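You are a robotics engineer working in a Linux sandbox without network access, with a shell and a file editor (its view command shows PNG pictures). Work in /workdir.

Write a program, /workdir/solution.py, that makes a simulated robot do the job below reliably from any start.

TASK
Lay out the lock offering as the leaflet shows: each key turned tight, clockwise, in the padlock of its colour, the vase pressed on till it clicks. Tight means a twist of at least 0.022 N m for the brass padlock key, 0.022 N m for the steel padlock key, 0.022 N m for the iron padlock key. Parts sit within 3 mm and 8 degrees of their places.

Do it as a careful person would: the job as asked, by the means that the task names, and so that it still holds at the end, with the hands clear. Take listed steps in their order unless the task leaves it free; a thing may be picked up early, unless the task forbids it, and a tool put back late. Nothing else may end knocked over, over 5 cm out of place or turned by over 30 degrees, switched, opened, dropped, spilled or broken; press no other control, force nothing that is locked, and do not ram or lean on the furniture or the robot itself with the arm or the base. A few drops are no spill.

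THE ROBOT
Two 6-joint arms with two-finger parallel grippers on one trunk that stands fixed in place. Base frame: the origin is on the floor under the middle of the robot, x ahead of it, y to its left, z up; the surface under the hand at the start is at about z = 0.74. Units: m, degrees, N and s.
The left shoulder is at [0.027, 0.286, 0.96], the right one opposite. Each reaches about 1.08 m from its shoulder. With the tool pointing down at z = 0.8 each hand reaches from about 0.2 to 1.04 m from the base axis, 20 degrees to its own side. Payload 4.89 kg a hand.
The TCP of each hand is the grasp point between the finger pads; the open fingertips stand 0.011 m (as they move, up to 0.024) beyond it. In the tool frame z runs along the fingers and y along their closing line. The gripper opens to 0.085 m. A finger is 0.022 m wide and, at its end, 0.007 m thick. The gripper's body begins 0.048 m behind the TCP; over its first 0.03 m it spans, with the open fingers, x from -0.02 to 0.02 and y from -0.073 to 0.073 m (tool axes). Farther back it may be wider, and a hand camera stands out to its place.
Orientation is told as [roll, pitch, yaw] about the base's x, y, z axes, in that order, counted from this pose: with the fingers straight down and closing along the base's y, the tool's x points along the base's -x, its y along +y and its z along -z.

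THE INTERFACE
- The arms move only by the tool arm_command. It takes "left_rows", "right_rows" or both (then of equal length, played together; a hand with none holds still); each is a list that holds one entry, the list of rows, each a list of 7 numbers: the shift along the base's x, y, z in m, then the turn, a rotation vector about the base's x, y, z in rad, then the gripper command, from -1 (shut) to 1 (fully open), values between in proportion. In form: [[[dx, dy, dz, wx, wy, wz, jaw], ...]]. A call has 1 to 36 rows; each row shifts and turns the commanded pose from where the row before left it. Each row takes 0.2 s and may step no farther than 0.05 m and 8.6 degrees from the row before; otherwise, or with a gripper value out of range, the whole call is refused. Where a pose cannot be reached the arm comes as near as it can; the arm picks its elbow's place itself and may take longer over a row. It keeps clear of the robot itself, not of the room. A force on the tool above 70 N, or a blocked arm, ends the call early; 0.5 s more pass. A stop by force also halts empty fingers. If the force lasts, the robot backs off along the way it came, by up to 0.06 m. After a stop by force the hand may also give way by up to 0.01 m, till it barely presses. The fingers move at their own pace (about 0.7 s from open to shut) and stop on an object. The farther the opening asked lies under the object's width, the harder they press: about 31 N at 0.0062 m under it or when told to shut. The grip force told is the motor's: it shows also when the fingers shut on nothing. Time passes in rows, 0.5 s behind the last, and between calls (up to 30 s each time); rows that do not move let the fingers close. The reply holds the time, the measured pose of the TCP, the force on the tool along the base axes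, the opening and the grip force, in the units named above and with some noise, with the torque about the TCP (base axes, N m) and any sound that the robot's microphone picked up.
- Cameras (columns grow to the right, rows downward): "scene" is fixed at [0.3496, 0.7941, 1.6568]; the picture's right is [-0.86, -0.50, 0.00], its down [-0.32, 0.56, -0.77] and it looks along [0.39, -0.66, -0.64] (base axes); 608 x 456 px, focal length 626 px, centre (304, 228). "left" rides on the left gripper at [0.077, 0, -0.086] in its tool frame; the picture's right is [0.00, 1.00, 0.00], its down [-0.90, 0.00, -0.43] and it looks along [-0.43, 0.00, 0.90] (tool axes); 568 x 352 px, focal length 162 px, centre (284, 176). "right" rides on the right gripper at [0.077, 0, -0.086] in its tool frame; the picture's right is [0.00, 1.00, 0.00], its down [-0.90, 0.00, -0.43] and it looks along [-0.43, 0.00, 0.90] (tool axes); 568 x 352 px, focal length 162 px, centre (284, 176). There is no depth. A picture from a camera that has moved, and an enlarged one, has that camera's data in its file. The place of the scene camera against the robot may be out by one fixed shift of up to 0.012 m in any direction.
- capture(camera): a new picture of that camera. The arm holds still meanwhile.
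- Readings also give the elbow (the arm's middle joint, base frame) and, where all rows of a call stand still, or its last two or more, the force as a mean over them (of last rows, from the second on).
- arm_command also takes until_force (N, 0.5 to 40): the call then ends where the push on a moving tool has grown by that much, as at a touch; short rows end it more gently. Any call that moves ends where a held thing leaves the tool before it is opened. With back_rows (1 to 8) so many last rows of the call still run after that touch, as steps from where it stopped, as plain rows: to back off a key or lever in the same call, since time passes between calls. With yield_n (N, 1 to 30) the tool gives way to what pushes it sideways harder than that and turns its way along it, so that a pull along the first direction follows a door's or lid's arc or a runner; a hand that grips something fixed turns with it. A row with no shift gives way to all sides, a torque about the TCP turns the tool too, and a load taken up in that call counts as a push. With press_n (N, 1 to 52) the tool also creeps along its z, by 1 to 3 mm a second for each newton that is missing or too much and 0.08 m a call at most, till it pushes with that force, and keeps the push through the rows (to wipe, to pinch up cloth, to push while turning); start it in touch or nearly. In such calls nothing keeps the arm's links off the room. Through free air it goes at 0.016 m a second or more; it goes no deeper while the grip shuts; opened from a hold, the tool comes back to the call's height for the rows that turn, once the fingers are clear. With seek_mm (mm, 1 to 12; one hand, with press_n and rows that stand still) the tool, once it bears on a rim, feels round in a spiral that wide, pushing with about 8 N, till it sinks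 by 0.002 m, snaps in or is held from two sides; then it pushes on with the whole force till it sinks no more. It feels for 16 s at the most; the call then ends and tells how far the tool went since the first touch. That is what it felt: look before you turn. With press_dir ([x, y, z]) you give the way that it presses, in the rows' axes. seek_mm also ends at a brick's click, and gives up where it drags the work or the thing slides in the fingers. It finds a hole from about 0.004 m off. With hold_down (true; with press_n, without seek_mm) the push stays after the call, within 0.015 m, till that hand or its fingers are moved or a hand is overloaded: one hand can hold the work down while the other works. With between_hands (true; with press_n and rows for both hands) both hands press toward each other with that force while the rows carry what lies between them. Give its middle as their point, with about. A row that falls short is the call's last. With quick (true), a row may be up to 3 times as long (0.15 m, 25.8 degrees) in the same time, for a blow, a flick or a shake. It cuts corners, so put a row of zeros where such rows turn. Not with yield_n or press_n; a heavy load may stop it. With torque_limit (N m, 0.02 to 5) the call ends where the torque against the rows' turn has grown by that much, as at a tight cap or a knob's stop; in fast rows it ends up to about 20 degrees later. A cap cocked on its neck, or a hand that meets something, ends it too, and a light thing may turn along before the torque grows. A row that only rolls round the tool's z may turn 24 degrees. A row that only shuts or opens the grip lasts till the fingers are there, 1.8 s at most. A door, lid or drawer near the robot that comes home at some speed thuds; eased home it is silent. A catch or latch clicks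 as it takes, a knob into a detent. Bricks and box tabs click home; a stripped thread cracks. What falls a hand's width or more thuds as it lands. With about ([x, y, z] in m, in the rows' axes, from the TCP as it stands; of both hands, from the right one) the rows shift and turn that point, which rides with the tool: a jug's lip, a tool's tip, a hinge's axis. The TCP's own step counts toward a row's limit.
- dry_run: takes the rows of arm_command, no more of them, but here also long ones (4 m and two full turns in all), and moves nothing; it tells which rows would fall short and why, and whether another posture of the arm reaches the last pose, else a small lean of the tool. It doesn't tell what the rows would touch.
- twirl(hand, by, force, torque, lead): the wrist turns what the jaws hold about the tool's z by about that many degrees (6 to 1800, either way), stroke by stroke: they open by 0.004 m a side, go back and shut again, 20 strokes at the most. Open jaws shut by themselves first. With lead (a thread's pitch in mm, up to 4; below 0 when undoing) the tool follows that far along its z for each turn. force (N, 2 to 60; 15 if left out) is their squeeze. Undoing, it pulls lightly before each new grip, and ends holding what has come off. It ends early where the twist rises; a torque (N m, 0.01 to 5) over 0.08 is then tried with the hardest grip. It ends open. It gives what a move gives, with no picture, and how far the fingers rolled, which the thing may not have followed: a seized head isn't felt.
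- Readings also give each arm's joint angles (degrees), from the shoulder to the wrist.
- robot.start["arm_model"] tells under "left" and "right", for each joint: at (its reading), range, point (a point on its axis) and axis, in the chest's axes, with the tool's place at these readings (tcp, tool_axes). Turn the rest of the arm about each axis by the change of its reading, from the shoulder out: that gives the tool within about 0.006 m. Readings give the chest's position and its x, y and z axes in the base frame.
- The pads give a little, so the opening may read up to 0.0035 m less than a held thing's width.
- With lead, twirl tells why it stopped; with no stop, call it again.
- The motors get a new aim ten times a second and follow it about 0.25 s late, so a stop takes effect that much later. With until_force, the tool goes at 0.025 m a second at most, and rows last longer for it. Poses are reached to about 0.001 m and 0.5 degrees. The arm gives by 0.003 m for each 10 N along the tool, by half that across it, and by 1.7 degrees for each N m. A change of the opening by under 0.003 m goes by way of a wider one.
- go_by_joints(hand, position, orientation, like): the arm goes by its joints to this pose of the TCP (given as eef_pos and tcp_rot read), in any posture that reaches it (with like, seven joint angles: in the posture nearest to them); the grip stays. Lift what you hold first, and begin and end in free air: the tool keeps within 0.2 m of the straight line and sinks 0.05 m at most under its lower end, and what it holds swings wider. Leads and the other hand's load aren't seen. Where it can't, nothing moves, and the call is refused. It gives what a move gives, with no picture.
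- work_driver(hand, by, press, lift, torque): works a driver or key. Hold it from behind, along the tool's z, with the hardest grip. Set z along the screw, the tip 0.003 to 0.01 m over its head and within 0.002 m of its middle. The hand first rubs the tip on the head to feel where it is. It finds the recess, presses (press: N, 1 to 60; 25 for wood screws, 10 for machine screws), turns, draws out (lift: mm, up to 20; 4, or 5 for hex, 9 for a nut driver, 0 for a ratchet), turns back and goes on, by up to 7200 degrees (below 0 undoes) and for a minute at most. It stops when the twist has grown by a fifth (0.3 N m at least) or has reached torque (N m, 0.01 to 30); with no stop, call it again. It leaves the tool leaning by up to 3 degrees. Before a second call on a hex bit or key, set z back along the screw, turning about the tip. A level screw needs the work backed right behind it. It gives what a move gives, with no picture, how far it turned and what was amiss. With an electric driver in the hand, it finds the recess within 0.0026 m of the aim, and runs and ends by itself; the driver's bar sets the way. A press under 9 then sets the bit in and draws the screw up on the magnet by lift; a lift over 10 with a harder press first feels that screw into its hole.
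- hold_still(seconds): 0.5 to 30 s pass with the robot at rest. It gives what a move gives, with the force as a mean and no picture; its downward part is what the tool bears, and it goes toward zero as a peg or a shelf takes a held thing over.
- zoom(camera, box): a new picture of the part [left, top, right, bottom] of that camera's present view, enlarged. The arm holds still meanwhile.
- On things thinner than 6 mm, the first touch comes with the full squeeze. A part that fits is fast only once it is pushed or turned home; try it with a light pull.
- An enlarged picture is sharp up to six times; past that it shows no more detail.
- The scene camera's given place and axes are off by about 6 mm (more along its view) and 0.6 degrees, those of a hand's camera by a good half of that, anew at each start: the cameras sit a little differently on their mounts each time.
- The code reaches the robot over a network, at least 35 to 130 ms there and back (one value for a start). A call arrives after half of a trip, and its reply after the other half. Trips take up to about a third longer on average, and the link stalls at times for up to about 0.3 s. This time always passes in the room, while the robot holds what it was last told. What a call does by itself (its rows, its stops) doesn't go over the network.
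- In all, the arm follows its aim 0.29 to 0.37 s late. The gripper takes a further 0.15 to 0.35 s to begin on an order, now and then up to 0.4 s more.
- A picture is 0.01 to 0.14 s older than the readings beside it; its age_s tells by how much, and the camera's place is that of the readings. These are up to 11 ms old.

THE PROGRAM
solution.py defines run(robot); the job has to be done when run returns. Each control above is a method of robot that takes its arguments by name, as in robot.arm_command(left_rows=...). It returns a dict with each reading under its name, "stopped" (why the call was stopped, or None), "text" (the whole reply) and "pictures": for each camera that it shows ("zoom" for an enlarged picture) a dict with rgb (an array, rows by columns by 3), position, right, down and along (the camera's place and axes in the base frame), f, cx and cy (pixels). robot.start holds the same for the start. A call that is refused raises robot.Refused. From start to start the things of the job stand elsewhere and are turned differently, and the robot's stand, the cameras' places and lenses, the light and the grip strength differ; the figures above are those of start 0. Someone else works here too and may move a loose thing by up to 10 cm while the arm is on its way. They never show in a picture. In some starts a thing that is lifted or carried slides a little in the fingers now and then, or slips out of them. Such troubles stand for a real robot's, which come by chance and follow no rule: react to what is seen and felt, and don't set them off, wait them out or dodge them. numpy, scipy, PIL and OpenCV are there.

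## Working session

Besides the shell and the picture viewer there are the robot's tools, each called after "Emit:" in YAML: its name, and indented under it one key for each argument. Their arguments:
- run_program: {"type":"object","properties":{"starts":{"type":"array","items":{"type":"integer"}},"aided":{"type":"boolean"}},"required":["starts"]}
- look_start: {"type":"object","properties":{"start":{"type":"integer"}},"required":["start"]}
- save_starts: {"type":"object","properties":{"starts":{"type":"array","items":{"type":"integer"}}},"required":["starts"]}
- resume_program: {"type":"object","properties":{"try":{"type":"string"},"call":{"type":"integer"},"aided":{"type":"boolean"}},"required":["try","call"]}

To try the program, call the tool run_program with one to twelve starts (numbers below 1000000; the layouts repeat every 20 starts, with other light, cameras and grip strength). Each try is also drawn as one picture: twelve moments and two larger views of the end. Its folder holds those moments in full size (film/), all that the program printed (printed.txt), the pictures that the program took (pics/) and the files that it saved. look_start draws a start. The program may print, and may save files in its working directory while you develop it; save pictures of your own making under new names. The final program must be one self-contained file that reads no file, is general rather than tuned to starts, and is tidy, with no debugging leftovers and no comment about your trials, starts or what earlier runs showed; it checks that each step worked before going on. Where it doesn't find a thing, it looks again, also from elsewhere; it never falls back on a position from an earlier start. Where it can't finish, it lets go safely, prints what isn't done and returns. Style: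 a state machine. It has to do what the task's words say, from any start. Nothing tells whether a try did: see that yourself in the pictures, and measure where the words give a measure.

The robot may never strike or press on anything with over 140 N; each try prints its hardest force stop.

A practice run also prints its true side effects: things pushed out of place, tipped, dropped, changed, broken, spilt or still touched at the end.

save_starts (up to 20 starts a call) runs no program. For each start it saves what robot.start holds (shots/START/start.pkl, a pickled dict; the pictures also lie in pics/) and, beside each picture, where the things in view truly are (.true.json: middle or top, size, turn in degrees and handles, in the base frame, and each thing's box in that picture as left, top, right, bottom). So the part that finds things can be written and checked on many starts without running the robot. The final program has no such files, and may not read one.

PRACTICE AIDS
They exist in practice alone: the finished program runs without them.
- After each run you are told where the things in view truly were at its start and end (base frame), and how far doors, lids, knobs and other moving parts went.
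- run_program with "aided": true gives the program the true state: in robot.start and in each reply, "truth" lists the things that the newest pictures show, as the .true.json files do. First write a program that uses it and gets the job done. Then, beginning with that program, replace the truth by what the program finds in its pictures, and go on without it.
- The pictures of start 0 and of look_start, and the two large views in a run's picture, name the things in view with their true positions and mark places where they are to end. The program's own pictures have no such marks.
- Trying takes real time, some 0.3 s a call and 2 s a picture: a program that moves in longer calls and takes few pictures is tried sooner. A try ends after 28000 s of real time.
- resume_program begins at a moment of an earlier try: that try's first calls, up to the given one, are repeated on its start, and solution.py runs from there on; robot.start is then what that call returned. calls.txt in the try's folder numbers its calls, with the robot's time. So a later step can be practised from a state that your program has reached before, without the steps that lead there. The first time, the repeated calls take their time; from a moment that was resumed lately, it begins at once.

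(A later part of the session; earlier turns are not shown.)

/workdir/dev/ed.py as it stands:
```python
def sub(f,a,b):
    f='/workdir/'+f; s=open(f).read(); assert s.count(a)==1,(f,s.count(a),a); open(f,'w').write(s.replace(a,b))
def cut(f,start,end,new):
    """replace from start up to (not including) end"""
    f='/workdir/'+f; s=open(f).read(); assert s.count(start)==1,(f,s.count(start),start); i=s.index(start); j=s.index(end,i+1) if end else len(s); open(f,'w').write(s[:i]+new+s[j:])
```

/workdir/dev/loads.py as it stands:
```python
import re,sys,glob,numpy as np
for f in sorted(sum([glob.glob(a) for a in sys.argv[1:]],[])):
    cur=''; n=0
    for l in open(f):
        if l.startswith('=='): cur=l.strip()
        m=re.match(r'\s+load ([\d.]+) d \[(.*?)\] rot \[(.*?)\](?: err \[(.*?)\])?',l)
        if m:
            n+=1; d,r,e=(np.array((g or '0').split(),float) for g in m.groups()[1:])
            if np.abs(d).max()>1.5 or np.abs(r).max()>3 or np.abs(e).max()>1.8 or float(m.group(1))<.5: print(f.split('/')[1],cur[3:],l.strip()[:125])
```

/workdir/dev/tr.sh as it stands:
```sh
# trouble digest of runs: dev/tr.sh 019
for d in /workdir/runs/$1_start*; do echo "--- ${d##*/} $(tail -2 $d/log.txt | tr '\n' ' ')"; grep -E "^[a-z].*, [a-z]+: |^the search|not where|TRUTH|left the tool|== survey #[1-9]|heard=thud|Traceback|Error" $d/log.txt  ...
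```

```bash
cd /workdir; sh dev/tr.sh 019; python3 dev/loads.py 'runs/019*/log.txt'; grep -h -E "padlock: |key: turned" runs/019_start{1,4,13}/log.txt | cut -c1-100; grep -h "rose: " runs/019*/log.txt; grep -h "load.*rose" runs/019*/log.txt | cut -c1-120
```

```text
--- 019_start0 The lock offering is laid out. calls 670 t 1241 cpu 47 
      1    TRUTH turmeric cup [0.604, -0.13, 0.754] y-28.0 t0 -> [0.579, -0.18, 0.754] y-28.0 t0
      1 turmeric cup, pick: the fingers closed to 0.1 mm
--- 019_start1 The lock offering is laid out. calls 515 t 972 cpu 37 
--- 019_start10 The lock offering is laid out. calls 669 t 1200 cpu 48 
      1    TRUTH steel padlock [0.671, 0.319, 0.758] y81.0 t0 -> [0.63, 0.252, 0.758] y80.0 t0
      1 steel padlock, pick: the fingers closed to 0.0 mm
      1 steel padlock: not where it was
      1 == survey #135 t=258 steel padlock
--- 019_start11 The lock offering is laid out. calls 570 t 1112 cpu 47 
      1    TRUTH brass padlock [0.775, 0.36, 0.758] y-66.0 t0 -> [0.705, 0.29, 0.758] y-66.0 t0
      1 brass padlock, pick: the fingers closed to 0.2 mm
      1 brass padlock: not where it was
      1 == survey #127 t=253 brass padlock
--- 019_start12 The lock offering is laid out. calls 603 t 1111 cpu 47 
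--- 019_start13 The lock offering is laid out. calls 597 t 1114 cpu 36 
--- 019_start4 The lock offering is laid out. calls 585 t 1158 cpu 44 
      1    TRUTH turmeric cup [0.734, -0.235, 0.825] y-7.0 t85 -> [0.563, 0.0, 0.824] y-47.0 t1
--- 019_start6 The lock offering is laid out. calls 578 t 1065 cpu 40 
      1    TRUTH steel padlock [0.813, 0.146, 0.758] y110.0 t0 -> [0.884, 0.18, 0.758] y99.0 t0
      1 steel padlock, pick: the fingers closed to 0.0 mm
      1 steel padlock: not where it was
      1 == survey #123 t=232 steel padlock
019_start0 bring #645 t=1191 rose load 0.71 d [0.1 0.8 0.2] rot [-0.2  3.4  0.1] err [-2.2  2.   0. ] [pink rose yaw 36.0 tilt 1]
019_start1 put #492 t=923 rose load 0.87 d [ 1.3  0.2 -0.7] rot [-0.1  4.3  0. ] err [-0.4 -1.5  0.4] [pink rose yaw -171.0 tilt 2]
019_start10 put #495 t=895 turmeric cup load 0.61 d [-0.2 -0.2  0.4] rot [-0. -0. -0.] err [ 0.6  0.1 -1.9] [turmeric cup yaw 33.0 tilt 0]
019_start10 put #495 t=895 turmeric cup load 0.66 d [-0.7  0.6  0.4] rot [-0.2 -0.2 -0. ] err [-0.5  1.2 -2.3] [turmeric cup yaw 33.0 tilt 0]
019_start10 bring #641 t=1146 rose load 0.71 d [ 3.2 -0.5 -0.8] rot [ 1.   2.2 -0.3] err [0.3 1.  0.1] [pink rose yaw -145.0 tilt 1]
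019_start10 put #646 t=1152 rose load 0.70 d [-1.6  0.2 -1.5] rot [-0.7 -2.4  0.2] err [0.4 1.  2. ] [pink rose yaw -153.0 tilt 2]
019_start11 put #223 t=430 steel key load 0.48 d [ 0.4 -0.  -0.2] rot [ 0.2  0.6 -0.7] err [ 1.7  0.9 -0.6] [steel padlock key yaw -60.0 tilt 1]
019_start13 put #261 t=488 brass key load 0.67 d [-0.2 -0.2  0. ] rot [ 0.  -0.4  0.2] err [1.9 0.3 0.2] [brass padlock key yaw 180.0 tilt 2]
019_start4 bring #460 t=911 kumkum cup load 0.80 d [ 0.6  0.  -0. ] rot [-0.   4.2 -0.1] err [-0.2  0.2  0.2] [kumkum cup yaw 5.0 tilt 89]
019_start4 put #562 t=1109 rose load 0.73 d [ 0.4  0.  -0.2] rot [ 0.2  0.8 -0.1] err [-0.9 -1.   1.9] [pink rose yaw 80.0 tilt 2]
019_start6 put #214 t=397 steel key load 0.50 d [ 1.4 -2.5 -0.7] rot [ 3.9  2.6 -0.8] err [ 0.2  0.1 -1. ] [steel padlock key yaw -60.0 tilt 4]
brass padlock: 0.7 mm off, -0.2 mm up, tilted 0.6, turned -0.2
steel padlock: 0.7 mm off, -0.8 mm up, tilted 0.4, turned -0.1
iron padlock: 0.2 mm off, -0.3 mm up, tilted 0.4, turned -0.4
steel key: turned by 187 degrees, twist 0.060 N m
steel padlock: 0.4 mm off, -0.8 mm up, tilted 0.3, turned -5.8
steel padlock: 0.6 mm off, -0.6 mm up, tilted 1.8, turned 0.9
brass key: turned by 181 degrees, twist -0.010 N m
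brass padlock: 0.9 mm off, -0.4 mm up, tilted 0.6, turned -1.4
iron key: turned by 182 degrees, twist 0.040 N m
iron padlock: 0.6 mm off, -0.5 mm up, tilted 0.7, turned -2.1
steel padlock: 0.5 mm off, -0.1 mm up, tilted 0.8, turned -0.5
brass padlock: 0.3 mm off, -0.4 mm up, tilted 2.0, turned 1.0
iron padlock: 0.3 mm off, -0.5 mm up, tilted 0.6, turned -0.5
steel key: turned by 186 degrees, twist 0.030 N m
steel padlock: 0.8 mm off, -0.3 mm up, tilted 0.5, turned -5.8
steel padlock: 0.2 mm off, -0.5 mm up, tilted 0.4, turned 1.0
brass key: turned by 147 degrees, twist 0.020 N m
brass key: turned by 37 degrees, twist 0.020 N m
brass padlock: 0.4 mm off, -0.5 mm up, tilted 1.7, turned -2.7
iron key: turned by 173 degrees, twist 0.010 N m
iron key: turned by 14 degrees, twist 0.000 N m
iron padlock: 0.9 mm off, -0.4 mm up, tilted 0.2, turned -5.0
iron padlock: 0.3 mm off, -0.5 mm up, tilted 0.7, turned 0.2
brass padlock: 0.7 mm off, -0.6 mm up, tilted 0.7, turned -0.2
steel padlock: 0.5 mm off, -0.5 mm up, tilted 0.5, turned -0.4
iron padlock: 0.7 mm off, -0.2 mm up, tilted 0.4, turned -0.2
steel key: turned by 187 degrees, twist 0.080 N m
steel padlock: 0.6 mm off, -0.4 mm up, tilted 0.3, turned -6.7
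steel padlock: 0.3 mm off, -0.6 mm up, tilted 0.4, turned 1.3
brass key: turned by 143 degrees, twist 0.010 N m
brass key: turned by 40 degrees, twist 0.000 N m
brass padlock: 0.3 mm off, -0.7 mm up, tilted 0.3, turned -4.1
brass padlock: 0.5 mm off, -0.6 mm up, tilted 1.0, turned 2.1
iron key: turned by 188 degrees, twist 0.070 N m
iron padlock: 0.4 mm off, -0.5 mm up, tilted 0.3, turned -6.3
iron padlock: 0.8 mm off, -0.2 mm up, tilted 0.7, turned 0.8
rose: 2.3 mm off, -0.2 mm up, tilted 8.4, turned 0.0
rose: 2.3 mm off, -0.2 mm up, tilted 5.9, turned 0.0
rose: 1.6 mm off, 0.6 mm up, tilted 5.7, turned 0.0
rose: 1.1 mm off, 0.0 mm up, tilted 8.6, turned 0.0
rose: 0.3 mm off, -0.1 mm up, tilted 4.1, turned 0.0
rose: 0.7 mm off, 0.2 mm up, tilted 5.0, turned 0.0
rose: 2.1 mm off, 0.2 mm up, tilted 3.7, turned 0.0
rose: 1.0 mm off, 1.3 mm up, tilted 4.2, turned 0.0
   load 0.71 d [0.1 0.8 0.2] rot [-0.2  3.4  0.1] err [-2.2  2.   0. ] [pink rose yaw 36.0 tilt 1]
   load 0.64 d [ 0.6  0.1 -0.8] rot [ 0.5  0.2 -0.2] err [-1.2  1.5  0.6] [pink rose yaw 21.0 tilt 4]
   load 0.84 d [-1.1 -0.1  0.6] rot [ 0.  -1.8 -0. ] err [ 0.4 -0.2 -0.1] [pink rose yaw -153.0 tilt 1]
   load 0.87 d [ 1.3  0.2 -0.7] rot [-0.1  4.3  0. ] err [-0.4 -1.5  0.4] [pink rose yaw -171.0 tilt 2]
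   load 0.71 d [ 3.2 -0.5 -0.8] rot [ 1.   2.2 -0.3] err [0.3 1.  0.1] [pink rose yaw -145.0 tilt 1]
   load 0.70 d [-1.6  0.2 -1.5] rot [-0.7 -2.4  0.2] err [0.4 1.  2. ] [pink rose yaw -153.0 tilt 2]
   load 0.81 d [ 0.4 -0.3 -0.9] rot [ 0.4 -1.6 -0.1] err [0.4 0.5 0.3] [pink rose yaw 101.0 tilt 1]
   load 0.71 d [ 0.1  0.1 -0.3] rot [-0.7  0.7  0.2] err [-0.1  0.3  0.5] [pink rose yaw 70.0 tilt 2]
   load 0.70 d [-1.4  0.   0.6] rot [-0.2 -0.9  0.1] err [-0.8 -1.  -1.3] [pink rose yaw 32.0 tilt 0]
   load 0.65 d [ 1.  -0.2 -0.8] rot [ 0.1  2.2 -0. ] err [-0.7 -0.1  0.1] [pink rose yaw 37.0 tilt 1]
   load 0.85 d [ 0.1 -1.  -0.9] rot [ 1.2 -1.1 -0.3] err [-0.6  0.4  0.7] [pink rose yaw -76.0 tilt 0]
   load 0.85 d [ 0.3  0.  -0.4] rot [-0.2  0.2  0.1] err [-0.5  0.4  0.9] [pink rose yaw -82.0 tilt 2]
   load 0.77 d [-0.1 -0.3 -1.2] rot [ 0.3  2.  -0.1] err [-0.7 -1.7  1.7] [pink rose yaw 88.0 tilt 0]
   load 0.73 d [ 0.4  0.  -0.2] rot [ 0.2  0.8 -0.1] err [-0.9 -1.   1.9] [pink rose yaw 80.0 tilt 2]
   load 0.86 d [ 0.8 -0.2 -0.8] rot [ 0.1  0.3 -0. ] err [-0.3 -0.7  0.4] [pink rose yaw -22.0 tilt 0]
   load 0.86 d [-0.1 -0.1 -1. ] rot [-0. -0. -0.] err [-0.7 -0.3  1.8] [pink rose yaw -28.0 tilt 0]
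```

Emit:
run_program:
  starts: [2,3,7,14,15,16,17,18,19]
  aided: true

```text
start 2: the program ran to its end; ended at 1113 s after 600 calls; force stops 0; side effects: none; picture: runs/020_start2/film.png
truly, at the start (base frame, m): copper lock dish middle [0.64, 0.026, 0.769], turned -91.0 degrees; brass padlock middle [0.58, 0.201, 0.758], turned -6.0 degrees; steel padlock middle [0.724, 0.293, 0.759], turned -139.0 degrees; iron padlock middle [0.441, 0.136, 0.749], turned -56.0 degrees; kumkum cup middle [0.606, -0.146, 0.763], turned -18.0 degrees; turmeric cup middle [0.376, -0.16, 0.754], turned -155.0 degrees; rice cup middle [0.524, -0.316, 0.754], turned -95.0 degrees; pink rose middle [0.458, 0.061, 0.766], turned 17.0 degrees; brass padlock key middle [0.728, -0.171, 0.775], turned -91.0 degrees; steel padlock key middle [0.727, -0.216, 0.775], turned -91.0 degrees; iron padlock key middle [0.729, -0.126, 0.775], turned -91.0 degrees; brass bud vase middle [0.406, -0.003, 0.761], turned -90.0 degrees; blue felt board middle [0.64, 0.026, 0.754], turned -91.0 degrees
truly, at the end (base frame, m): copper lock dish middle [0.639, 0.026, 0.769], turned -92.0 degrees; brass padlock middle [0.696, 0.025, 0.776], turned -1.0 degrees; steel padlock middle [0.612, 0.076, 0.776], turned 119.0 degrees; iron padlock middle [0.609, -0.022, 0.776], turned -120.0 degrees; kumkum cup middle [0.673, 0.08, 0.781], turned -21.0 degrees; turmeric cup middle [0.668, -0.03, 0.781], turned -156.0 degrees; rice cup middle [0.576, 0.028, 0.781], turned -98.0 degrees; pink rose middle [0.64, 0.025, 0.817], turned 0.0 degrees; brass padlock key middle [0.686, 0.025, 0.795], turned -178.0 degrees; steel padlock key middle [0.616, 0.068, 0.795], turned 118.0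 degrees; iron padlock key middle [0.614, -0.014, 0.795], turned 61.0 degrees; brass bud vase middle [0.639, 0.026, 0.792], turned -92.0 degrees
The lock offering is laid out. calls 599 t 1113 cpu 52

start 3: the program ran to its end; ended at 1257 s after 682 calls; force stops 0; side effects: none; picture: runs/020_start3/film.png
truly, at the start (base frame, m): copper lock dish middle [0.685, 0.115, 0.769], turned -90.0 degrees; brass padlock middle [0.8, 0.286, 0.758], turned 110.0 degrees; steel padlock middle [0.531, 0.342, 0.751], turned 179.0 degrees; iron padlock middle [0.709, 0.407, 0.749], turned -8.0 degrees; kumkum cup middle [0.456, 0.069, 0.754], turned -177.0 degrees; turmeric cup middle [0.703, -0.257, 0.754], turned 93.0 degrees; rice cup middle [0.423, -0.038, 0.754], turned 147.0 degrees; pink rose middle [0.626, -0.185, 0.766], turned -60.0 degrees; brass padlock key middle [0.777, -0.08, 0.775], turned -90.0 degrees; steel padlock key middle [0.777, -0.125, 0.775], turned -90.0 degrees; iron padlock key middle [0.777, -0.035, 0.775], turned -90.0 degrees; brass bud vase middle [0.76, -0.212, 0.761], turned 65.0 degrees; blue felt board middle [0.685, 0.115, 0.754], turned -90.0 degrees
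truly, at the end (base frame, m): copper lock dish middle [0.682, 0.118, 0.769], turned -90.0 degrees; brass padlock middle [0.738, 0.118, 0.776], turned 0.0 degrees; steel padlock middle [0.653, 0.167, 0.776], turned 122.0 degrees; iron padlock middle [0.654, 0.069, 0.776], turned -119.0 degrees; kumkum cup middle [0.714, 0.173, 0.781], turned 163.0 degrees; turmeric cup middle [0.713, 0.064, 0.781], turned 94.0 degrees; rice cup middle [0.62, 0.118, 0.781], turned 147.0 degrees; pink rose middle [0.682, 0.118, 0.817], turned -67.0 degrees; brass padlock key middle [0.728, 0.118, 0.795], turned -172.0 degrees; steel padlock key middle [0.659, 0.158, 0.795], turned 123.0 degrees; iron padlock key middle [0.658, 0.078, 0.795], turned 59.0 degrees; brass bud vase middle [0.682, 0.118, 0.792], turned 66.0 degrees
The lock offering is laid out. calls 681 t 1257 cpu 51

start 7: the program ran to its end; ended at 1066 s after 589 calls; force stops 0; side effects: none; picture: runs/020_start7/film.png
truly, at the start (base frame, m): copper lock dish middle [0.78, 0.126, 0.769], turned -92.0 degrees; brass padlock middle [0.877, 0.313, 0.758], turned -7.0 degrees; steel padlock middle [0.778, 0.309, 0.758], turned 116.0 degrees; iron padlock middle [0.647, 0.32, 0.756], turned -30.0 degrees; kumkum cup middle [0.744, -0.247, 0.754], turned -75.0 degrees; turmeric cup middle [0.81, -0.06, 0.763], turned 15.0 degrees; rice cup middle [0.597, 0.141, 0.754], turned -45.0 degrees; pink rose middle [0.699, -0.136, 0.775], turned 164.0 degrees; brass padlock key middle [0.866, -0.072, 0.775], turned -92.0 degrees; steel padlock key middle [0.865, -0.117, 0.775], turned -92.0 degrees; iron padlock key middle [0.867, -0.027, 0.775], turned -92.0 degrees; brass bud vase middle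 [0.817, -0.212, 0.761], turned 47.0 degrees
truly, at the end (base frame, m): copper lock dish middle [0.779, 0.126, 0.769], turned -92.0 degrees; brass padlock middle [0.836, 0.124, 0.776], turned -3.0 degrees; steel padlock middle [0.753, 0.176, 0.776], turned 119.0 degrees; iron padlock middle [0.749, 0.077, 0.776], turned -121.0 degrees; kumkum cup middle [0.812, 0.18, 0.781], turned -79.0 degrees; turmeric cup middle [0.808, 0.07, 0.781], turned 12.0 degrees; rice cup middle [0.717, 0.128, 0.781], turned -47.0 degrees; pink rose middle [0.779, 0.127, 0.817], turned 154.0 degrees; brass padlock key middle [0.826, 0.125, 0.795], turned 178.0 degrees; steel padlock key middle [0.758, 0.168, 0.795], turned 123.0 degrees; iron padlock key middle [0.754, 0.085, 0.795], turned 59.0 degrees; brass bud vase middle [0.779, 0.126, 0.792], turned 0.0 degrees
The lock offering is laid out. calls 588 t 1066 cpu 46

start 14: the program ran to its end; ended at 1117 s after 592 calls; force stops 0; side effects: none; picture: runs/020_start14/film.png
truly, at the start (base frame, m): copper lock dish middle [0.735, 0.065, 0.769], turned -90.0 degrees; brass padlock middle [0.768, 0.248, 0.758], turned -99.0 degrees; steel padlock middle [0.693, 0.382, 0.749], turned 2.0 degrees; iron padlock middle [0.675, 0.27, 0.758], turned -91.0 degrees; kumkum cup middle [0.794, -0.248, 0.754], turned -77.0 degrees; turmeric cup middle [0.562, -0.266, 0.754], turned -71.0 degrees; rice cup middle [0.574, -0.114, 0.754], turned -92.0 degrees; pink rose middle [0.565, -0.197, 0.766], turned -169.0 degrees; brass padlock key middle [0.827, -0.13, 0.775], turned -90.0 degrees; steel padlock key middle [0.827, -0.175, 0.775], turned -90.0 degrees; iron padlock key middle [0.827, -0.085, 0.775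], turned -90.0 degrees; brass bud vase middle [0.729, -0.249, 0.761], turned 166.0 degrees; blue felt board middle [0.735, 0.065, 0.754], turned -90.0 degrees
truly, at the end (base frame, m): copper lock dish middle [0.737, 0.066, 0.769], turned -91.0 degrees; brass padlock middle [0.794, 0.065, 0.776], turned -1.0 degrees; steel padlock middle [0.71, 0.116, 0.776], turned 119.0 degrees; iron padlock middle [0.708, 0.018, 0.776], turned -123.0 degrees; kumkum cup middle [0.769, 0.12, 0.781], turned -78.0 degrees; turmeric cup middle [0.768, 0.011, 0.781], turned -71.0 degrees; rice cup middle [0.674, 0.067, 0.781], turned -95.0 degrees; pink rose middle [0.736, 0.066, 0.817], turned -171.0 degrees; brass padlock key middle [0.784, 0.065, 0.795], turned 178.0 degrees; steel padlock key middle [0.715, 0.107, 0.795], turned 119.0 degrees; iron padlock key middle [0.714, 0.026, 0.795], turned 57.0 degrees; brass bud vase middle [0.737, 0.066, 0.792], turned 165.0 degrees
The lock offering is laid out. calls 591 t 1116 cpu 43

start 15: the program ran to its end; ended at 1111 s after 621 calls; force stops 0; side effects: none; picture: runs/020_start15/film.png
truly, at the start (base frame, m): copper lock dish middle [0.685, 0.015, 0.769], turned -90.0 degrees; brass padlock middle [0.742, 0.234, 0.758], turned -8.0 degrees; steel padlock middle [0.594, 0.274, 0.758], turned -149.0 degrees; iron padlock middle [0.559, 0.172, 0.758], turned 166.0 degrees; kumkum cup middle [0.579, -0.172, 0.763], turned 129.0 degrees; turmeric cup middle [0.457, -0.227, 0.754], turned 163.0 degrees; rice cup middle [0.855, -0.247, 0.754], turned 9.0 degrees; pink rose middle [0.626, -0.319, 0.766], turned -99.0 degrees; brass padlock key middle [0.777, -0.18, 0.775], turned -90.0 degrees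; steel padlock key middle [0.777, -0.225, 0.775], turned -90.0 degrees; iron padlock key middle [0.777, -0.135, 0.775], turned -90.0 degrees; brass bud vase middle [0.698, -0.291, 0.761], turned 24.0 degrees; blue felt board middle [0.685, 0.015, 0.754], turned -90.0 degrees; lock offering leaflet middle [0.934, 0.089, 0.873], turned -90.0 degrees
truly, at the end (base frame, m): copper lock dish middle [0.683, 0.015, 0.769], turned -91.0 degrees; brass padlock middle [0.74, 0.015, 0.776], turned -1.0 degrees; steel padlock middle [0.655, 0.064, 0.776], turned 120.0 degrees; iron padlock middle [0.654, -0.034, 0.776], turned -121.0 degrees; kumkum cup middle [0.716, 0.069, 0.781], turned 128.0 degrees; turmeric cup middle [0.714, -0.04, 0.781], turned 161.0 degrees; rice cup middle [0.621, 0.017, 0.781], turned 8.0 degrees; pink rose middle [0.684, 0.016, 0.817], turned -76.0 degrees; brass padlock key middle [0.73, 0.016, 0.795], turned 179.0 degrees; steel padlock key middle [0.66, 0.056, 0.795], turned 118.0 degrees; iron padlock key middle [0.659, -0.025, 0.795], turned 59.0 degrees; brass bud vase middle [0.683, 0.015, 0.792], turned 23.0 degrees
The lock offering is laid out. calls 620 t 1111 cpu 44

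start 16: the program ran to its end; ended at 995 s after 518 calls; force stops 0; side effects: none; picture: runs/020_start16/film.png
truly, at the start (base frame, m): copper lock dish middle [0.685, -0.035, 0.769], turned -90.0 degrees; brass padlock middle [0.658, 0.163, 0.758], turned -139.0 degrees; steel padlock middle [0.581, 0.23, 0.758], turned 100.0 degrees; iron padlock middle [0.79, 0.222, 0.758], turned -171.0 degrees; kumkum cup middle [0.432, -0.153, 0.754], turned -89.0 degrees; turmeric cup middle [0.901, -0.284, 0.754], turned -103.0 degrees; rice cup middle [0.706, -0.34, 0.754], turned 69.0 degrees; pink rose middle [0.644, -0.356, 0.766], turned -40.0 degrees; brass padlock key middle [0.777, -0.23, 0.775], turned -90.0 degrees; steel padlock key middle [0.777, -0.275, 0.775], turned -90.0 degrees; iron padlock key middle [0.777, -0.185, 0.775], turned -90.0 degrees; brass bud vase middle [0.531, -0.045, 0.761], turned -59.0 degrees; blue felt board middle [0.685, -0.035, 0.754], turned -90.0 degrees
truly, at the end (base frame, m): copper lock dish middle [0.684, -0.035, 0.769], turned -90.0 degrees; brass padlock middle [0.742, -0.035, 0.776], turned 0.0 degrees; steel padlock middle [0.656, 0.014, 0.776], turned 119.0 degrees; iron padlock middle [0.656, -0.083, 0.776], turned -120.0 degrees; kumkum cup middle [0.716, 0.02, 0.781], turned -89.0 degrees; turmeric cup middle [0.716, -0.089, 0.781], turned -104.0 degrees; rice cup middle [0.622, -0.034, 0.781], turned 69.0 degrees; pink rose middle [0.684, -0.034, 0.817], turned -57.0 degrees; brass padlock key middle [0.732, -0.035, 0.795], turned -179.0 degrees; steel padlock key middle [0.661, 0.005, 0.795], turned 118.0 degrees; iron padlock key middle [0.661, -0.075, 0.795], turned 61.0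 degrees; brass bud vase middle [0.684, -0.035, 0.792], turned -57.0 degrees
The lock offering is laid out. calls 517 t 995 cpu 40

start 17: the program ran to its end; ended at 1090 s after 592 calls; force stops 0; side effects: none; picture: runs/020_start17/film.png
truly, at the start (base frame, m): copper lock dish middle [0.789, 0.06, 0.769], turned -91.0 degrees; brass padlock middle [0.897, 0.302, 0.758], turned -167.0 degrees; steel padlock middle [0.761, 0.296, 0.758], turned -105.0 degrees; iron padlock middle [0.566, 0.004, 0.749], turned -46.0 degrees; kumkum cup middle [0.568, 0.072, 0.754], turned -83.0 degrees; turmeric cup middle [0.613, -0.069, 0.754], turned -76.0 degrees; rice cup middle [0.664, -0.198, 0.763], turned 51.0 degrees; pink rose middle [0.848, -0.268, 0.766], turned 111.0 degrees; brass padlock key middle [0.879, -0.136, 0.775], turned -91.0 degrees; steel padlock key middle [0.878, -0.181, 0.775], turned -91.0 degrees; iron padlock key middle [0.879, -0.091, 0.775], turned -91.0 degrees; brass bud vase middle [0.686, -0.265, 0.761], turned -35.0 degrees; blue felt board middle [0.789, 0.06, 0.754], turned -91.0 degrees
truly, at the end (base frame, m): copper lock dish middle [0.791, 0.059, 0.769], turned -91.0 degrees; brass padlock middle [0.847, 0.058, 0.776], turned -1.0 degrees; steel padlock middle [0.763, 0.108, 0.776], turned 120.0 degrees; iron padlock middle [0.762, 0.011, 0.776], turned -124.0 degrees; kumkum cup middle [0.823, 0.113, 0.781], turned -69.0 degrees; turmeric cup middle [0.821, 0.004, 0.781], turned -78.0 degrees; rice cup middle [0.728, 0.06, 0.781], turned 50.0 degrees; pink rose middle [0.79, 0.06, 0.817], turned 155.0 degrees; brass padlock key middle [0.837, 0.059, 0.795], turned -179.0 degrees; steel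 padlock key middle [0.768, 0.1, 0.795], turned 120.0 degrees; iron padlock key middle [0.767, 0.019, 0.795], turned 57.0 degrees; brass bud vase middle [0.791, 0.059, 0.792], turned -36.0 degrees
The lock offering is laid out. calls 591 t 1090 cpu 40

start 18: the program ran to its end; ended at 922 s after 458 calls; force stops 0; side effects: none; picture: runs/020_start18/film.png
truly, at the start (base frame, m): copper lock dish middle [0.685, 0.065, 0.769], turned -90.0 degrees; brass padlock middle [0.589, 0.349, 0.752], turned 57.0 degrees; steel padlock middle [0.486, 0.174, 0.749], turned 122.0 degrees; iron padlock middle [0.576, 0.215, 0.758], turned -10.0 degrees; kumkum cup middle [0.496, 0.104, 0.754], turned -3.0 degrees; turmeric cup middle [0.418, 0.053, 0.754], turned -144.0 degrees; rice cup middle [0.685, -0.103, 0.763], turned 178.0 degrees; pink rose middle [0.641, -0.241, 0.766], turned -4.0 degrees; brass padlock key middle [0.777, -0.13, 0.775], turned -90.0 degrees; steel padlock key middle [0.777, -0.175, 0.775], turned -90.0 degrees; iron padlock key middle [0.777, -0.085, 0.775], turned -90.0 degrees; brass bud vase middle [0.858, -0.144, 0.751], turned 76.0 degrees; blue felt board middle [0.685, 0.065, 0.754], turned -90.0 degrees
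truly, at the end (base frame, m): copper lock dish middle [0.685, 0.066, 0.769], turned -90.0 degrees; brass padlock middle [0.742, 0.066, 0.776], turned 0.0 degrees; steel padlock middle [0.656, 0.115, 0.776], turned 120.0 degrees; iron padlock middle [0.657, 0.017, 0.776], turned -123.0 degrees; kumkum cup middle [0.717, 0.12, 0.781], turned -2.0 degrees; turmeric cup middle [0.717, 0.01, 0.781], turned -144.0 degrees; rice cup middle [0.622, 0.065, 0.781], turned -178.0 degrees; pink rose middle [0.641, -0.241, 0.766], turned -4.0 degrees; brass padlock key middle [0.732, 0.066, 0.795], turned -179.0 degrees; steel padlock key middle [0.661, 0.106, 0.795], turned 121.0 degrees; iron padlock key middle [0.662, 0.025, 0.795], turned 57.0 degrees; brass bud vase middle [0.858, -0.144, 0.751], turned 76.0 degrees
Not done: vase, rose calls 457 t 922 cpu 94

start 19: the program ran to its end; ended at 1007 s after 520 calls; force stops 0; side effects: none; picture: runs/020_start19/film.png
truly, at the start (base frame, m): copper lock dish middle [0.735, -0.035, 0.769], turned -90.0 degrees; brass padlock middle [0.527, -0.001, 0.749], turned -4.0 degrees; steel padlock middle [0.692, 0.142, 0.758], turned -141.0 degrees; iron padlock middle [0.517, 0.095, 0.749], turned 44.0 degrees; kumkum cup middle [0.812, -0.353, 0.754], turned -15.0 degrees; turmeric cup middle [0.739, -0.367, 0.754], turned -7.0 degrees; rice cup middle [0.526, -0.092, 0.754], turned -86.0 degrees; pink rose middle [0.582, -0.09, 0.766], turned 105.0 degrees; brass padlock key middle [0.827, -0.23, 0.775], turned -90.0 degrees; steel padlock key middle [0.827, -0.275, 0.775], turned -90.0 degrees; iron padlock key middle [0.827, -0.185, 0.775], turned -90.0 degrees; brass bud vase middle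 [0.902, -0.323, 0.761], turned 118.0 degrees
truly, at the end (base frame, m): copper lock dish middle [0.735, -0.035, 0.769], turned -90.0 degrees; brass padlock middle [0.791, -0.035, 0.776], turned -2.0 degrees; steel padlock middle [0.706, 0.015, 0.776], turned 120.0 degrees; iron padlock middle [0.707, -0.084, 0.776], turned -120.0 degrees; kumkum cup middle [0.767, 0.02, 0.781], turned -15.0 degrees; turmeric cup middle [0.766, -0.09, 0.781], turned 18.0 degrees; rice cup middle [0.671, -0.034, 0.781], turned -86.0 degrees; pink rose middle [0.736, -0.034, 0.817], turned 110.0 degrees; brass padlock key middle [0.781, -0.035, 0.795], turned 179.0 degrees; steel padlock key middle [0.711, 0.006, 0.795], turned 121.0 degrees; iron padlock key middle [0.712, -0.076, 0.795], turned 60.0 degrees; brass bud vase middle [0.735, -0.035, 0.792], turned 118.0 degrees
The lock offering is laid out. calls 519 t 1007 cpu 38
```

```bash
cd /workdir; sh dev/tr.sh 020; python3 dev/loads.py 'runs/020*/log.txt'
```

```text
--- 020_start14 The lock offering is laid out. calls 591 t 1116 cpu 43 
      1    TRUTH steel padlock [0.693, 0.382, 0.749] y2.0 t0 -> [0.765, 0.374, 0.749] y0.0 t0
      1 steel padlock, pick: the fingers closed to 0.2 mm
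      1 steel padlock: not where it was
      1 == survey #167 t=307 steel padlock
--- 020_start15 The lock offering is laid out. calls 620 t 1111 cpu 44 
      1    TRUTH turmeric cup [0.457, -0.227, 0.754] y163.0 t0 -> [0.475, -0.13, 0.754] y163.0 t0
      1 turmeric cup, pick: the fingers closed to 0.2 mm
      1 turmeric cup: not where it was
      1 == survey #457 t=827 turmeric cup
--- 020_start16 The lock offering is laid out. calls 517 t 995 cpu 40 
--- 020_start17 The lock offering is laid out. calls 591 t 1090 cpu 40 
      1    TRUTH brass padlock [0.897, 0.302, 0.758] y-167.0 t0 -> [0.843, 0.293, 0.758] y-168.0 t0
      1 brass padlock, pick: the fingers closed to 0.0 mm
--- 020_start18 Not done: vase, rose calls 457 t 922 cpu 94 
      6 vase, prepare: no grasp on it is clear
--- 020_start19 The lock offering is laid out. calls 519 t 1007 cpu 38 
--- 020_start2 The lock offering is laid out. calls 599 t 1113 cpu 52 
      1    TRUTH steel padlock [0.722, 0.294, 0.759] y-139.0 t25 -> [0.724, 0.312, 0.75] y-122.0 t3
      1    #151 stop=stopped in row 10 (left hand): the held thing left the tool; the commanded  heard=None F=[-0.7, -0.4, 0.0] M=[-0.04, 0.03, 0.02] z=0.8475
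      1 steel padlock, pick: it slipped out of the fingers
      1    #168 stop=stopped in row 9 (left hand): the held thing left the tool; the commanded p heard=None F=[0.7, 0.1, -0.2] M=[0.0, 0.02, 0.0] z=0.8501 w=0
      1 steel padlock, bring: it slipped out of the fingers
      1    TRUTH rice cup [0.524, -0.316, 0.754] y-95.0 t0 -> [0.604, -0.332, 0.754] y-96.0 t0
      1    TRUTH rice cup [0.604, -0.332, 0.754] y-96.0 t0 -> [0.62, -0.335, 0.754] y-96.0 t0
      1 rice cup, pick: the fingers closed to 0.0 mm
      1 rice cup: not where it was
      1 == survey #485 t=909 rice cup
--- 020_start3 The lock offering is laid out. calls 681 t 1257 cpu 51 
      1    TRUTH steel padlock [0.532, 0.342, 0.751] y178.0 t17 -> [0.522, 0.335, 0.749] y172.0 t0
      1    #85 stop=stopped in row 10 (left hand): the held thing left the tool; the commanded  heard=None F=[0.0, -0.8, 0.3] M=[0.03, 0.0, 0.0] z=0.8462 w=0.
      1 steel padlock, pick: it slipped out of the fingers
      1    #471 stop=stopped in row 9 (left hand): the held thing left the tool; the commanded p heard=None F=[-0.3, -0.6, 0.9] M=[0.02, -0.02, 0.01] z=0.8673
      1 kumkum cup, bring: it slipped out of the fingers
      1 kumkum cup: not where it was
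      1 == survey #482 t=901 kumkum cup
      1    TRUTH kumkum cup [0.455, 0.167, 0.754] y158.0 t85 -> [0.45, 0.174, 0.754] y163.0 t0
      1    #575 stop=stopped in row 10 (left hand): the held thing left the tool; the commanded  heard=None F=[-0.7, -0.1, -0.3] M=[0.02, 0.01, -0.03] z=0.838
      1 kumkum cup, pick: it slipped out of the fingers
--- 020_start7 The lock offering is laid out. calls 588 t 1066 cpu 46 
020_start14 bring #290 t=542 brass key load 0.59 d [ 1.3 -0.6 -0.3] rot [-0.   3.2 -0.1] err [ 0.1  1.7 -1.4] [brass padlock key yaw -1.0 tilt 1]
020_start15 bring #332 t=599 iron key load 0.65 d [ 1.9 -0.8 -0.2] rot [ 0.7  3.9 -0.2] err [ 0.4 -0.7 -1. ] [iron padlock key yaw -119.0 tilt 2]
020_start17 bring #201 t=366 steel key load 0.59 d [ 2.4  1.1 -0.6] rot [-1.3  5.1  0.6] err [ 1.3  0.4 -0.8] [steel padlock key yaw -61.0 tilt 3]
020_start17 bring #383 t=706 iron key load 0.65 d [ 1.1 -0.6  0.2] rot [ 0.5  3.4 -0.1] err [ 0.9 -0.5 -0.7] [iron padlock key yaw -121.0 tilt 2]
020_start18 bring #176 t=328 steel key load 0.57 d [ 0.5 -2.1 -1.4] rot [ 3.7  2.  -0.7] err [ 0.7  1.1 -1.2] [steel padlock key yaw -60.0 tilt 5]
020_start19 put #176 t=344 steel key load 0.51 d [ 1.6  0.4 -0.6] rot [-0.1  1.9  0.4] err [ 0.2  0.3 -0.8] [steel padlock key yaw -60.0 tilt 2]
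020_start19 bring #305 t=599 iron key load 0.65 d [ 1.  -2.  -0.4] rot [ 4.2  2.8 -0.9] err [ 1.1 -1.1 -1.5] [iron padlock key yaw -119.0 tilt 5]
020_start19 bring #411 t=799 turmeric cup load 0.88 d [-0.4  1.5  9.4] rot [-2.3 -0.5 -0. ] err [ 0.5 -0.5 -1. ] [turmeric cup yaw 18.0 tilt 3]
020_start2 put #221 t=404 steel key load 0.53 d [ 0.7 -1.7 -1.1] rot [ 3.2  2.6 -1. ] err [ 0.6  0.9 -0.9] [steel padlock key yaw -61.0 tilt 4]
020_start2 bring #413 t=780 kumkum cup load 0.84 d [0.4 0.6 2.4] rot [-0.2 -0.3 -0. ] err [-0.3 -0.2  0.6] [kumkum cup yaw -20.0 tilt 0]
020_start3 put #183 t=326 brass padlock load 0.76 d [-0.9  0.2  1.2] rot [ 0.4 -3.1  3.7] err [-0.5  0.3 -0.2] [brass padlock yaw -4.0 tilt 4]
020_start3 put #233 t=419 steel key load 0.42 d [-1.7  0.1  1. ] rot [-0.1 -1.2  1.1] err [ 0.9  1.2 -1.2] [steel padlock key yaw -60.0 tilt 1]
020_start3 bring #304 t=554 brass key load 0.61 d [ 1.7 -0.3 -0.3] rot [ 1.   3.3 -0. ] err [-0.1  0.6 -1. ] [brass padlock key yaw 0.0 tilt 4]
020_start7 bring #189 t=345 steel key load 0.55 d [ 1.2  0.4 -0.2] rot [ 0.7  2.4 -0.4] err [ 0.3  0.8 -1.9] [steel padlock key yaw -62.0 tilt 1]
020_start7 put #342 t=620 iron key load 0.49 d [ 0.6  0.5 -0.2] rot [-0.7  0.3  0.2] err [ 0.1 -0.9 -0.8] [iron padlock key yaw -122.0 tilt 0]
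```

```bash
cd /workdir
echo "== start 3 brass key"; sed -n '/== put.*brass key/,/== prepare.*iron key/p' runs/020_start3/log.txt | cut -c1-185 | grep -v "track dish\|judge"; echo "== start 7 steel key";  sed -n '/== tighten.*steel key/,/== prepare/p' runs/020_start7/log.txt | cut -c1-185 | grep -v "track dish\|judge"
```

```text
== start 3 brass key
== put #307 t=557 brass key
   load 0.59 d [ 0.5  0.  -0.6] rot [-0.   1.  -0.3] err [ 0.2  0.5 -0.8] [brass padlock key yaw 0.0 tilt 1]
   track padlock True 0.74 d [0.  0.2 0.1] -0.1 err [ 0.3  0.1 -1. ] [bra
   #315 stop=stopped in row 16 (left hand): the force on the tool changed by as much as  heard=None F=[0.8, -0.4, 1.3] M=[0.01, 0.07, -0.02] z=0.8221 w=0.0249
== verify #317 t=576 brass key
   track padlock True 0.63 d [-0.5  0.1 -0.3] 1.6 err [-0.2 -0.1 -0.9] [bra
brass key: 0.4 mm off, 0.3 mm up, tilted 0.9, turned -0.8
    (728.8,118.8,771.7) yaw -0.6 tilt 1.1  err [-0.3  0.3 -1.2] [brass padlock key yaw -1.0 tilt 0] w 85.2
== tighten #321 t=584 brass key
   track padlock True 0.76 d [-0.6  0.2  0.2] -0.6 err [-0.8 -0.  -0.8] [bra
   #340 stop=stopped in row 3 (right hand): the torque grew by the amount asked; the com heard=None F=[0.8, -1.4, 0.0] M=[0.0, -0.01, -0.01] z=0.8211 w=0.0038
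brass key: turned by 171 degrees, twist -0.010 N m
   plan right cost 0.4 hold 34.0,9,0.0,4 lean 1 swing 197 to  cpu 0.9
== verify #342 t=630 brass key
   track padlock True 0.59 d [ 0.1 -0.3  0. ] 1.0 err [ 0.3 -0.2 -0.4] [bra
brass key: 0.6 mm off, -0.0 mm up, tilted 3.0, turned 7.3
brass padlock: 0.8 mm off, -0.6 mm up, tilted 0.9, turned 0.1
    (728.3,118.5,766.6) yaw 0.5 tilt 0.9  err [ 0.3 -0.2 -0.4] [brass padlock yaw 0.0 tilt 0] w 85.3
== prepare #346 t=636 iron key
== start 7 steel key
== tighten #207 t=378 steel key
   track padlock True 0.67 d [ 0.1  0.2 -0. ] 0.1 err [-0.2 -0.1  0.3] [ste
   #224 stop=stopped in row 17 (left hand): the torque grew by the amount asked; the com heard=None F=[-0.4, 0.1, -0.2] M=[0.0, 0.06, 0.02] z=0.8216 w=0.004
steel key: turned by 182 degrees, twist 0.020 N m
   plan left cost 0.0 hold 34.0,9,0.0,4 lean 1 swing 199 to  cpu 0.8
== verify #226 t=419 steel key
   track padlock True 0.54 d [-0.3  0.  -0. ] -6.4 err [-0.2  0.3  0.2] [ste
steel key: 0.2 mm off, 0.1 mm up, tilted 1.8, turned 4.3
steel padlock: 0.4 mm off, -0.5 mm up, tilted 0.4, turned -6.6
    (756.4,166.9,767.2) yaw 111.8 tilt 0.7  err [-0.2  0.3  0.2] [steel padlock yaw 112.0 tilt 0] w 85.1
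== straighten #230 t=424 steel padlock
   track padlock True 0.78 d [-0.1  0.  -0.1] 0.3 err [-0.4  0.3  0.1] [ste
   plan left cost 0.8 hold 14.5,4,0.0,40 lean 0 swing 0 to (757.3,167.0,767.6) yaw 118.4 tilt 0.4 cpu 0.3
== verify #241 t=446 steel padlock
steel padlock: 0.5 mm off, -0.5 mm up, tilted 0.5, turned 0.2
    (757.6,167.4,767.2) yaw 118.6 tilt 0.6  err [-0.2  0.3  0.1] [steel padlock yaw 119.0 tilt 0] w 85.3
== prepare #245 t=451 brass key
```

```bash
cd /workdir; for s in 2 3; do grep -E "^== prepare|plan|left the tool" runs/020_start$s/log.txt | grep -B2 "left the tool" | cut -c1-130; done; echo; grep -h -A1 "== prepare" runs/0{18,19,20}*/log.txt | grep -v "^--" | paste - - | awk '{for(i=1;i<=NF;i++) if($i=="hold") h=$(i+1); for(i=1;i<=NF;i++) if($i=="plan") n=$(i-1); if (h) print n,h; h=""}' | sort | uniq -c; sed -n '/== prepare.*kumkum/,/== prepare.*vase/p' runs/020_start3/log.txt | grep -E "==|plan|err" | grep -v "track dish" | cut -c1-150 | head -60
```

```text
== prepare #143 t=260 steel padlock
   plan left cost 1.5 hold 14.5,4,0.0,40 lean 26 swing 0 to (617.4,66.9,767.1) yaw 118.7 tilt 0.1 cpu 0.2
   #151 stop=stopped in row 10 (left hand): the held thing left the tool; the commanded  heard=None F=[-0.7, -0.4, 0.0] M=[-0.04, 
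== prepare #156 t=287 steel padlock
   plan left cost 0.8 hold 14.5,4,0.0,40 lean 3 swing 0 to (617.4,66.9,767.1) yaw 118.7 tilt 0.1 cpu 0.2
   #168 stop=stopped in row 9 (left hand): the held thing left the tool; the commanded p heard=None F=[0.7, 0.1, -0.2] M=[0.0, 0.0
== prepare #73 t=144 steel padlock
   plan left cost 1.1 hold 14.5,4,0.0,40 lean 17 swing 0 to (661.2,156.1,767.2) yaw 119.9 tilt 0.0 cpu 0.3
   #85 stop=stopped in row 10 (left hand): the held thing left the tool; the commanded  heard=None F=[0.0, -0.8, 0.3] M=[0.03, 0.0
--
== prepare #453 t=840 kumkum cup
   plan left cost 0.0 hold 23,12,0.0,29.6 lean 0 swing 0 to (713.1,173.1,767.0) yaw 60.1 tilt 0.3 cpu 1.6
   #471 stop=stopped in row 9 (left hand): the held thing left the tool; the commanded p heard=None F=[-0.3, -0.6, 0.9] M=[0.02, -
--
== prepare #558 t=1025 kumkum cup
   plan left cost 6.3 hold 23,7,0.0,29.6 lean 33 swing 0 to (490.0,0.0,740.0) yaw 0.0 tilt 0.0 cpu 0.5
   #575 stop=stopped in row 10 (left hand): the held thing left the tool; the commanded  heard=None F=[-0.7, -0.1, -0.3] M=[0.02, 

     75 cup 23,12,0.0,29.6
      1 cup 23,4,0.0,29.6
     14 cup 23,7,0.0,29.6
     74 key 34.0,7,0.0,24.6
      1 key 34.0,9,0.0,4
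     85 padlock 14.5,4,0.0,40
     23 rose 43,12,0.0,35.6
     24 vase 23,8,0.0,21
== prepare #453 t=840 kumkum cup
   plan left cost 0.0 hold 23,12,0.0,29.6 lean 0 swing 0 to (713.1,173.1,767.0) yaw 60.1 tilt 0.3 cpu 1.6
== pick #453 t=840 kumkum cup
   track cup True 0.76 d [ 0.1 -0.2 -0.2] -0.7 err [ 0.3  0.4 -0.7] [kum
    (456.6,69.6,808.8) yaw -0.7 tilt 0.1  err [-0.4 -0.4  5.3] [kumkum cup yaw -177.0 tilt 2] w 29.1
== bring #470 t=873 kumkum cup
== recover #471 t=876 kumkum cup
== verify #472 t=877 kumkum cup
    (637.1,141.0,832.4) yaw 59.8 tilt 0.4  err [-76.   77.   64.9] [turmeric cup yaw 94.0 tilt 0] w 85.1
== survey #482 t=901 kumkum cup
   dish (681.6,118.4,749.0) yaw 0.1 tilt 0.1  err [-0.4  0.4  0.5] [copper lock dish yaw -90.0 tilt 0] [array([-2.1, -2.9, -2.6]), array([-2.8, -1.5, 
== search #499 t=931 kumkum cup
    key (658.4,158.7,772.3) yaw -56.4 tilt 0.3  err [-0.6  0.8  0.4] [steel padlock key yaw 123.0 tilt 0] [[82.0, 76.0, 68.0], [91.0, 81.0, 76.0], [11
    key (727.8,118.4,772.4) yaw -172.5 tilt 0.9  err [-0.1  0.8  0.5] [brass padlock key yaw -172.0 tilt 0] [[94.0, 64.0, 24.0], [119.0, 85.0, 39.0], 
    key (658.0,78.3,772.4) yaw 58.5 tilt 0.6  err [0.2 0.2 0.5] [iron padlock key yaw 59.0 tilt 0] [[36.0, 33.0, 27.0], [49.0, 47.0, 43.0], [25.0, 21.
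    vase (760.0,-211.6,740.0) yaw 0.0 tilt 0.0  err [ 0.   0.4 -0.5] [brass bud vase yaw 65.0 tilt 0] [[128.0, 101.0, 36.0], [136.0, 107.0, 39.0]]
    rose (626.1,-184.5,740.0) yaw 0.1 tilt 0.0  err [0.1 0.5 0.5] [pink rose yaw -60.0 tilt 0] []
    cup (711.8,63.8,766.8) yaw -59.8 tilt 2.0  err [-0.8 -0.2 -0.7] [turmeric cup yaw 94.0 tilt 0] [[173.0, 103.0, 29.0], [159.0, 94.0, 25.0], [164.0,
    cup (422.9,-37.7,740.0) yaw -0.0 tilt 0.0  err [-0.1  0.3 -0.5] [rice cup yaw 147.0 tilt 0] [[156.0, 117.0, 27.0], [170.0, 129.0, 43.0]]
    padlock (658.4,158.7,766.6) yaw 121.4 tilt 0.3  err [ 0.2  0.3 -0.4] [steel padlock yaw 122.0 tilt 0] [[184.0, 187.0, 177.0], [223.0, 225.0, 220.0
    padlock (657.9,78.4,766.7) yaw -119.4 tilt 0.6  err [ 0.1  0.6 -0.4] [iron padlock yaw -119.0 tilt 0] [[38.0, 37.0, 35.0], [43.0, 42.0, 39.0], [32
    padlock (727.7,118.3,766.7) yaw 0.3 tilt 0.9  err [-0.2  0.5 -0.4] [brass padlock yaw 0.0 tilt 0] [[170.0, 140.0, 48.0], [156.0, 128.0, 44.0], [11
    cup (458.9,179.7,752.7) yaw -19.1 tilt 85.0  err [-0.5  0.  -0.1] [kumkum cup yaw 158.0 tilt 85] []
== prepare #503 t=938 rice cup
   plan left cost 0.0 hold 23,12,0.0,29.6 lean 0 swing 0 to (618.6,118.2,767.2) yaw -179.9 tilt 0.1 cpu 1.8
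== pick #503 t=938 rice cup
   track cup True 0.87 d [-0.2  0.2 -0. ] 0.1 err [-0.4  0.5 -0.5] [ric
    (424.0,-36.5,811.1) yaw 0.1 tilt 0.2  err [-1.1  0.5 -0.4] [rice cup yaw 147.0 tilt 0] w 29.3
== bring #520 t=972 rice cup
   load 0.72 d [-0.7 -0.6  0.4] rot [0.3 0.1 0. ] err [ 0. -0.  0.] [rice cup yaw 147.0 tilt 0]
    (620.1,117.9,837.5) yaw -179.9 tilt 0.3  err [ 0. -0.  0.] [rice cup yaw 147.0 tilt 0] w 29.3
== put #523 t=975 rice cup
   load 0.73 d [-0.  -0.1 -0.4] rot [ 0. -0.  0.] err [-0.4 -0.3 -0.1] [rice cup yaw 147.0 tilt 0]
   load 0.61 d [ 0.4 -0.2  0.2] rot [ 0. -0.  0.] err [-0.8  0.5 -0.2] [rice cup yaw 147.0 tilt 1]
   load 0.63 d [ 0.1  0.  -0.3] rot [-0.2 -0.  -0. ] err [-0.9 -0.1  0.2] [rice cup yaw 147.0 tilt 0]
== verify #554 t=1019 rice cup
    (618.8,118.6,766.0) yaw -179.8 tilt 2.0  err [ 0.1  0.3 -1.5] [rice cup yaw 147.0 tilt 0] w 85.2
== prepare #558 t=1025 kumkum cup
   plan left cost 6.3 hold 23,7,0.0,29.6 lean 33 swing 0 to (490.0,0.0,740.0) yaw 0.0 tilt 0.0 cpu 0.5
== pick #558 t=1025 kumkum cup
   track cup True 0.82 d [-0.1 -0.1 -0.1] -0.0 err [-0.6 -0.1 -0.2] [kum
== recover #575 t=1054 kumkum cup
== verify #576 t=1056 kumkum cup
    (450.0,174.7,740.0) yaw 0.0 tilt 0.0  err [ 0.   0.7 -0.5] [kumkum cup yaw 163.0 tilt 0] w 85.1
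== prepare #580 t=1064 kumkum cup
   plan left cost 0.0 hold 23,12,0.0,29.6 lean 0 swing 0 to (713.2,172.9,766.7) yaw 60.1 tilt 0.0 cpu 1.6
== pick #580 t=1064 kumkum cup
   track cup True 0.85 d [ 0.3 -0.3 -0.2] 0.5 err [ 0.4  0.4 -0.7] [kum
    (450.3,172.5,811.2) yaw 0.5 tilt 0.2  err [ 0.3 -0.6 -0.3] [kumkum cup yaw 163.0 tilt 0] w 29.5
== bring #594 t=1089 kumkum cup
   load 0.87 d [-0.3  0.5  0.4] rot [ 0.1 -0.  -0. ] err [-0.1  0.1 -0.9] [kumkum cup yaw 163.0 tilt 0]
    (717.0,171.1,833.6) yaw 60.0 tilt 0.3  err [-0.1  0.1 -0.9] [kumkum cup yaw 163.0 tilt 0] w 29.5
== put #597 t=1092 kumkum cup
   load 0.79 d [-0.2  0.  -0.3] rot [-0.1  0.1 -0. ] err [-0.1  0.3 -0.2] [kumkum cup yaw 163.0 tilt 0]
== verify #607 t=1110 kumkum cup
    (713.5,173.4,766.4) yaw 60.0 tilt 1.0  err [-0.5  0.2 -1.1] [kumkum cup yaw 163.0 tilt 0] w 85.4
== prepare #611 t=1119 vase
```

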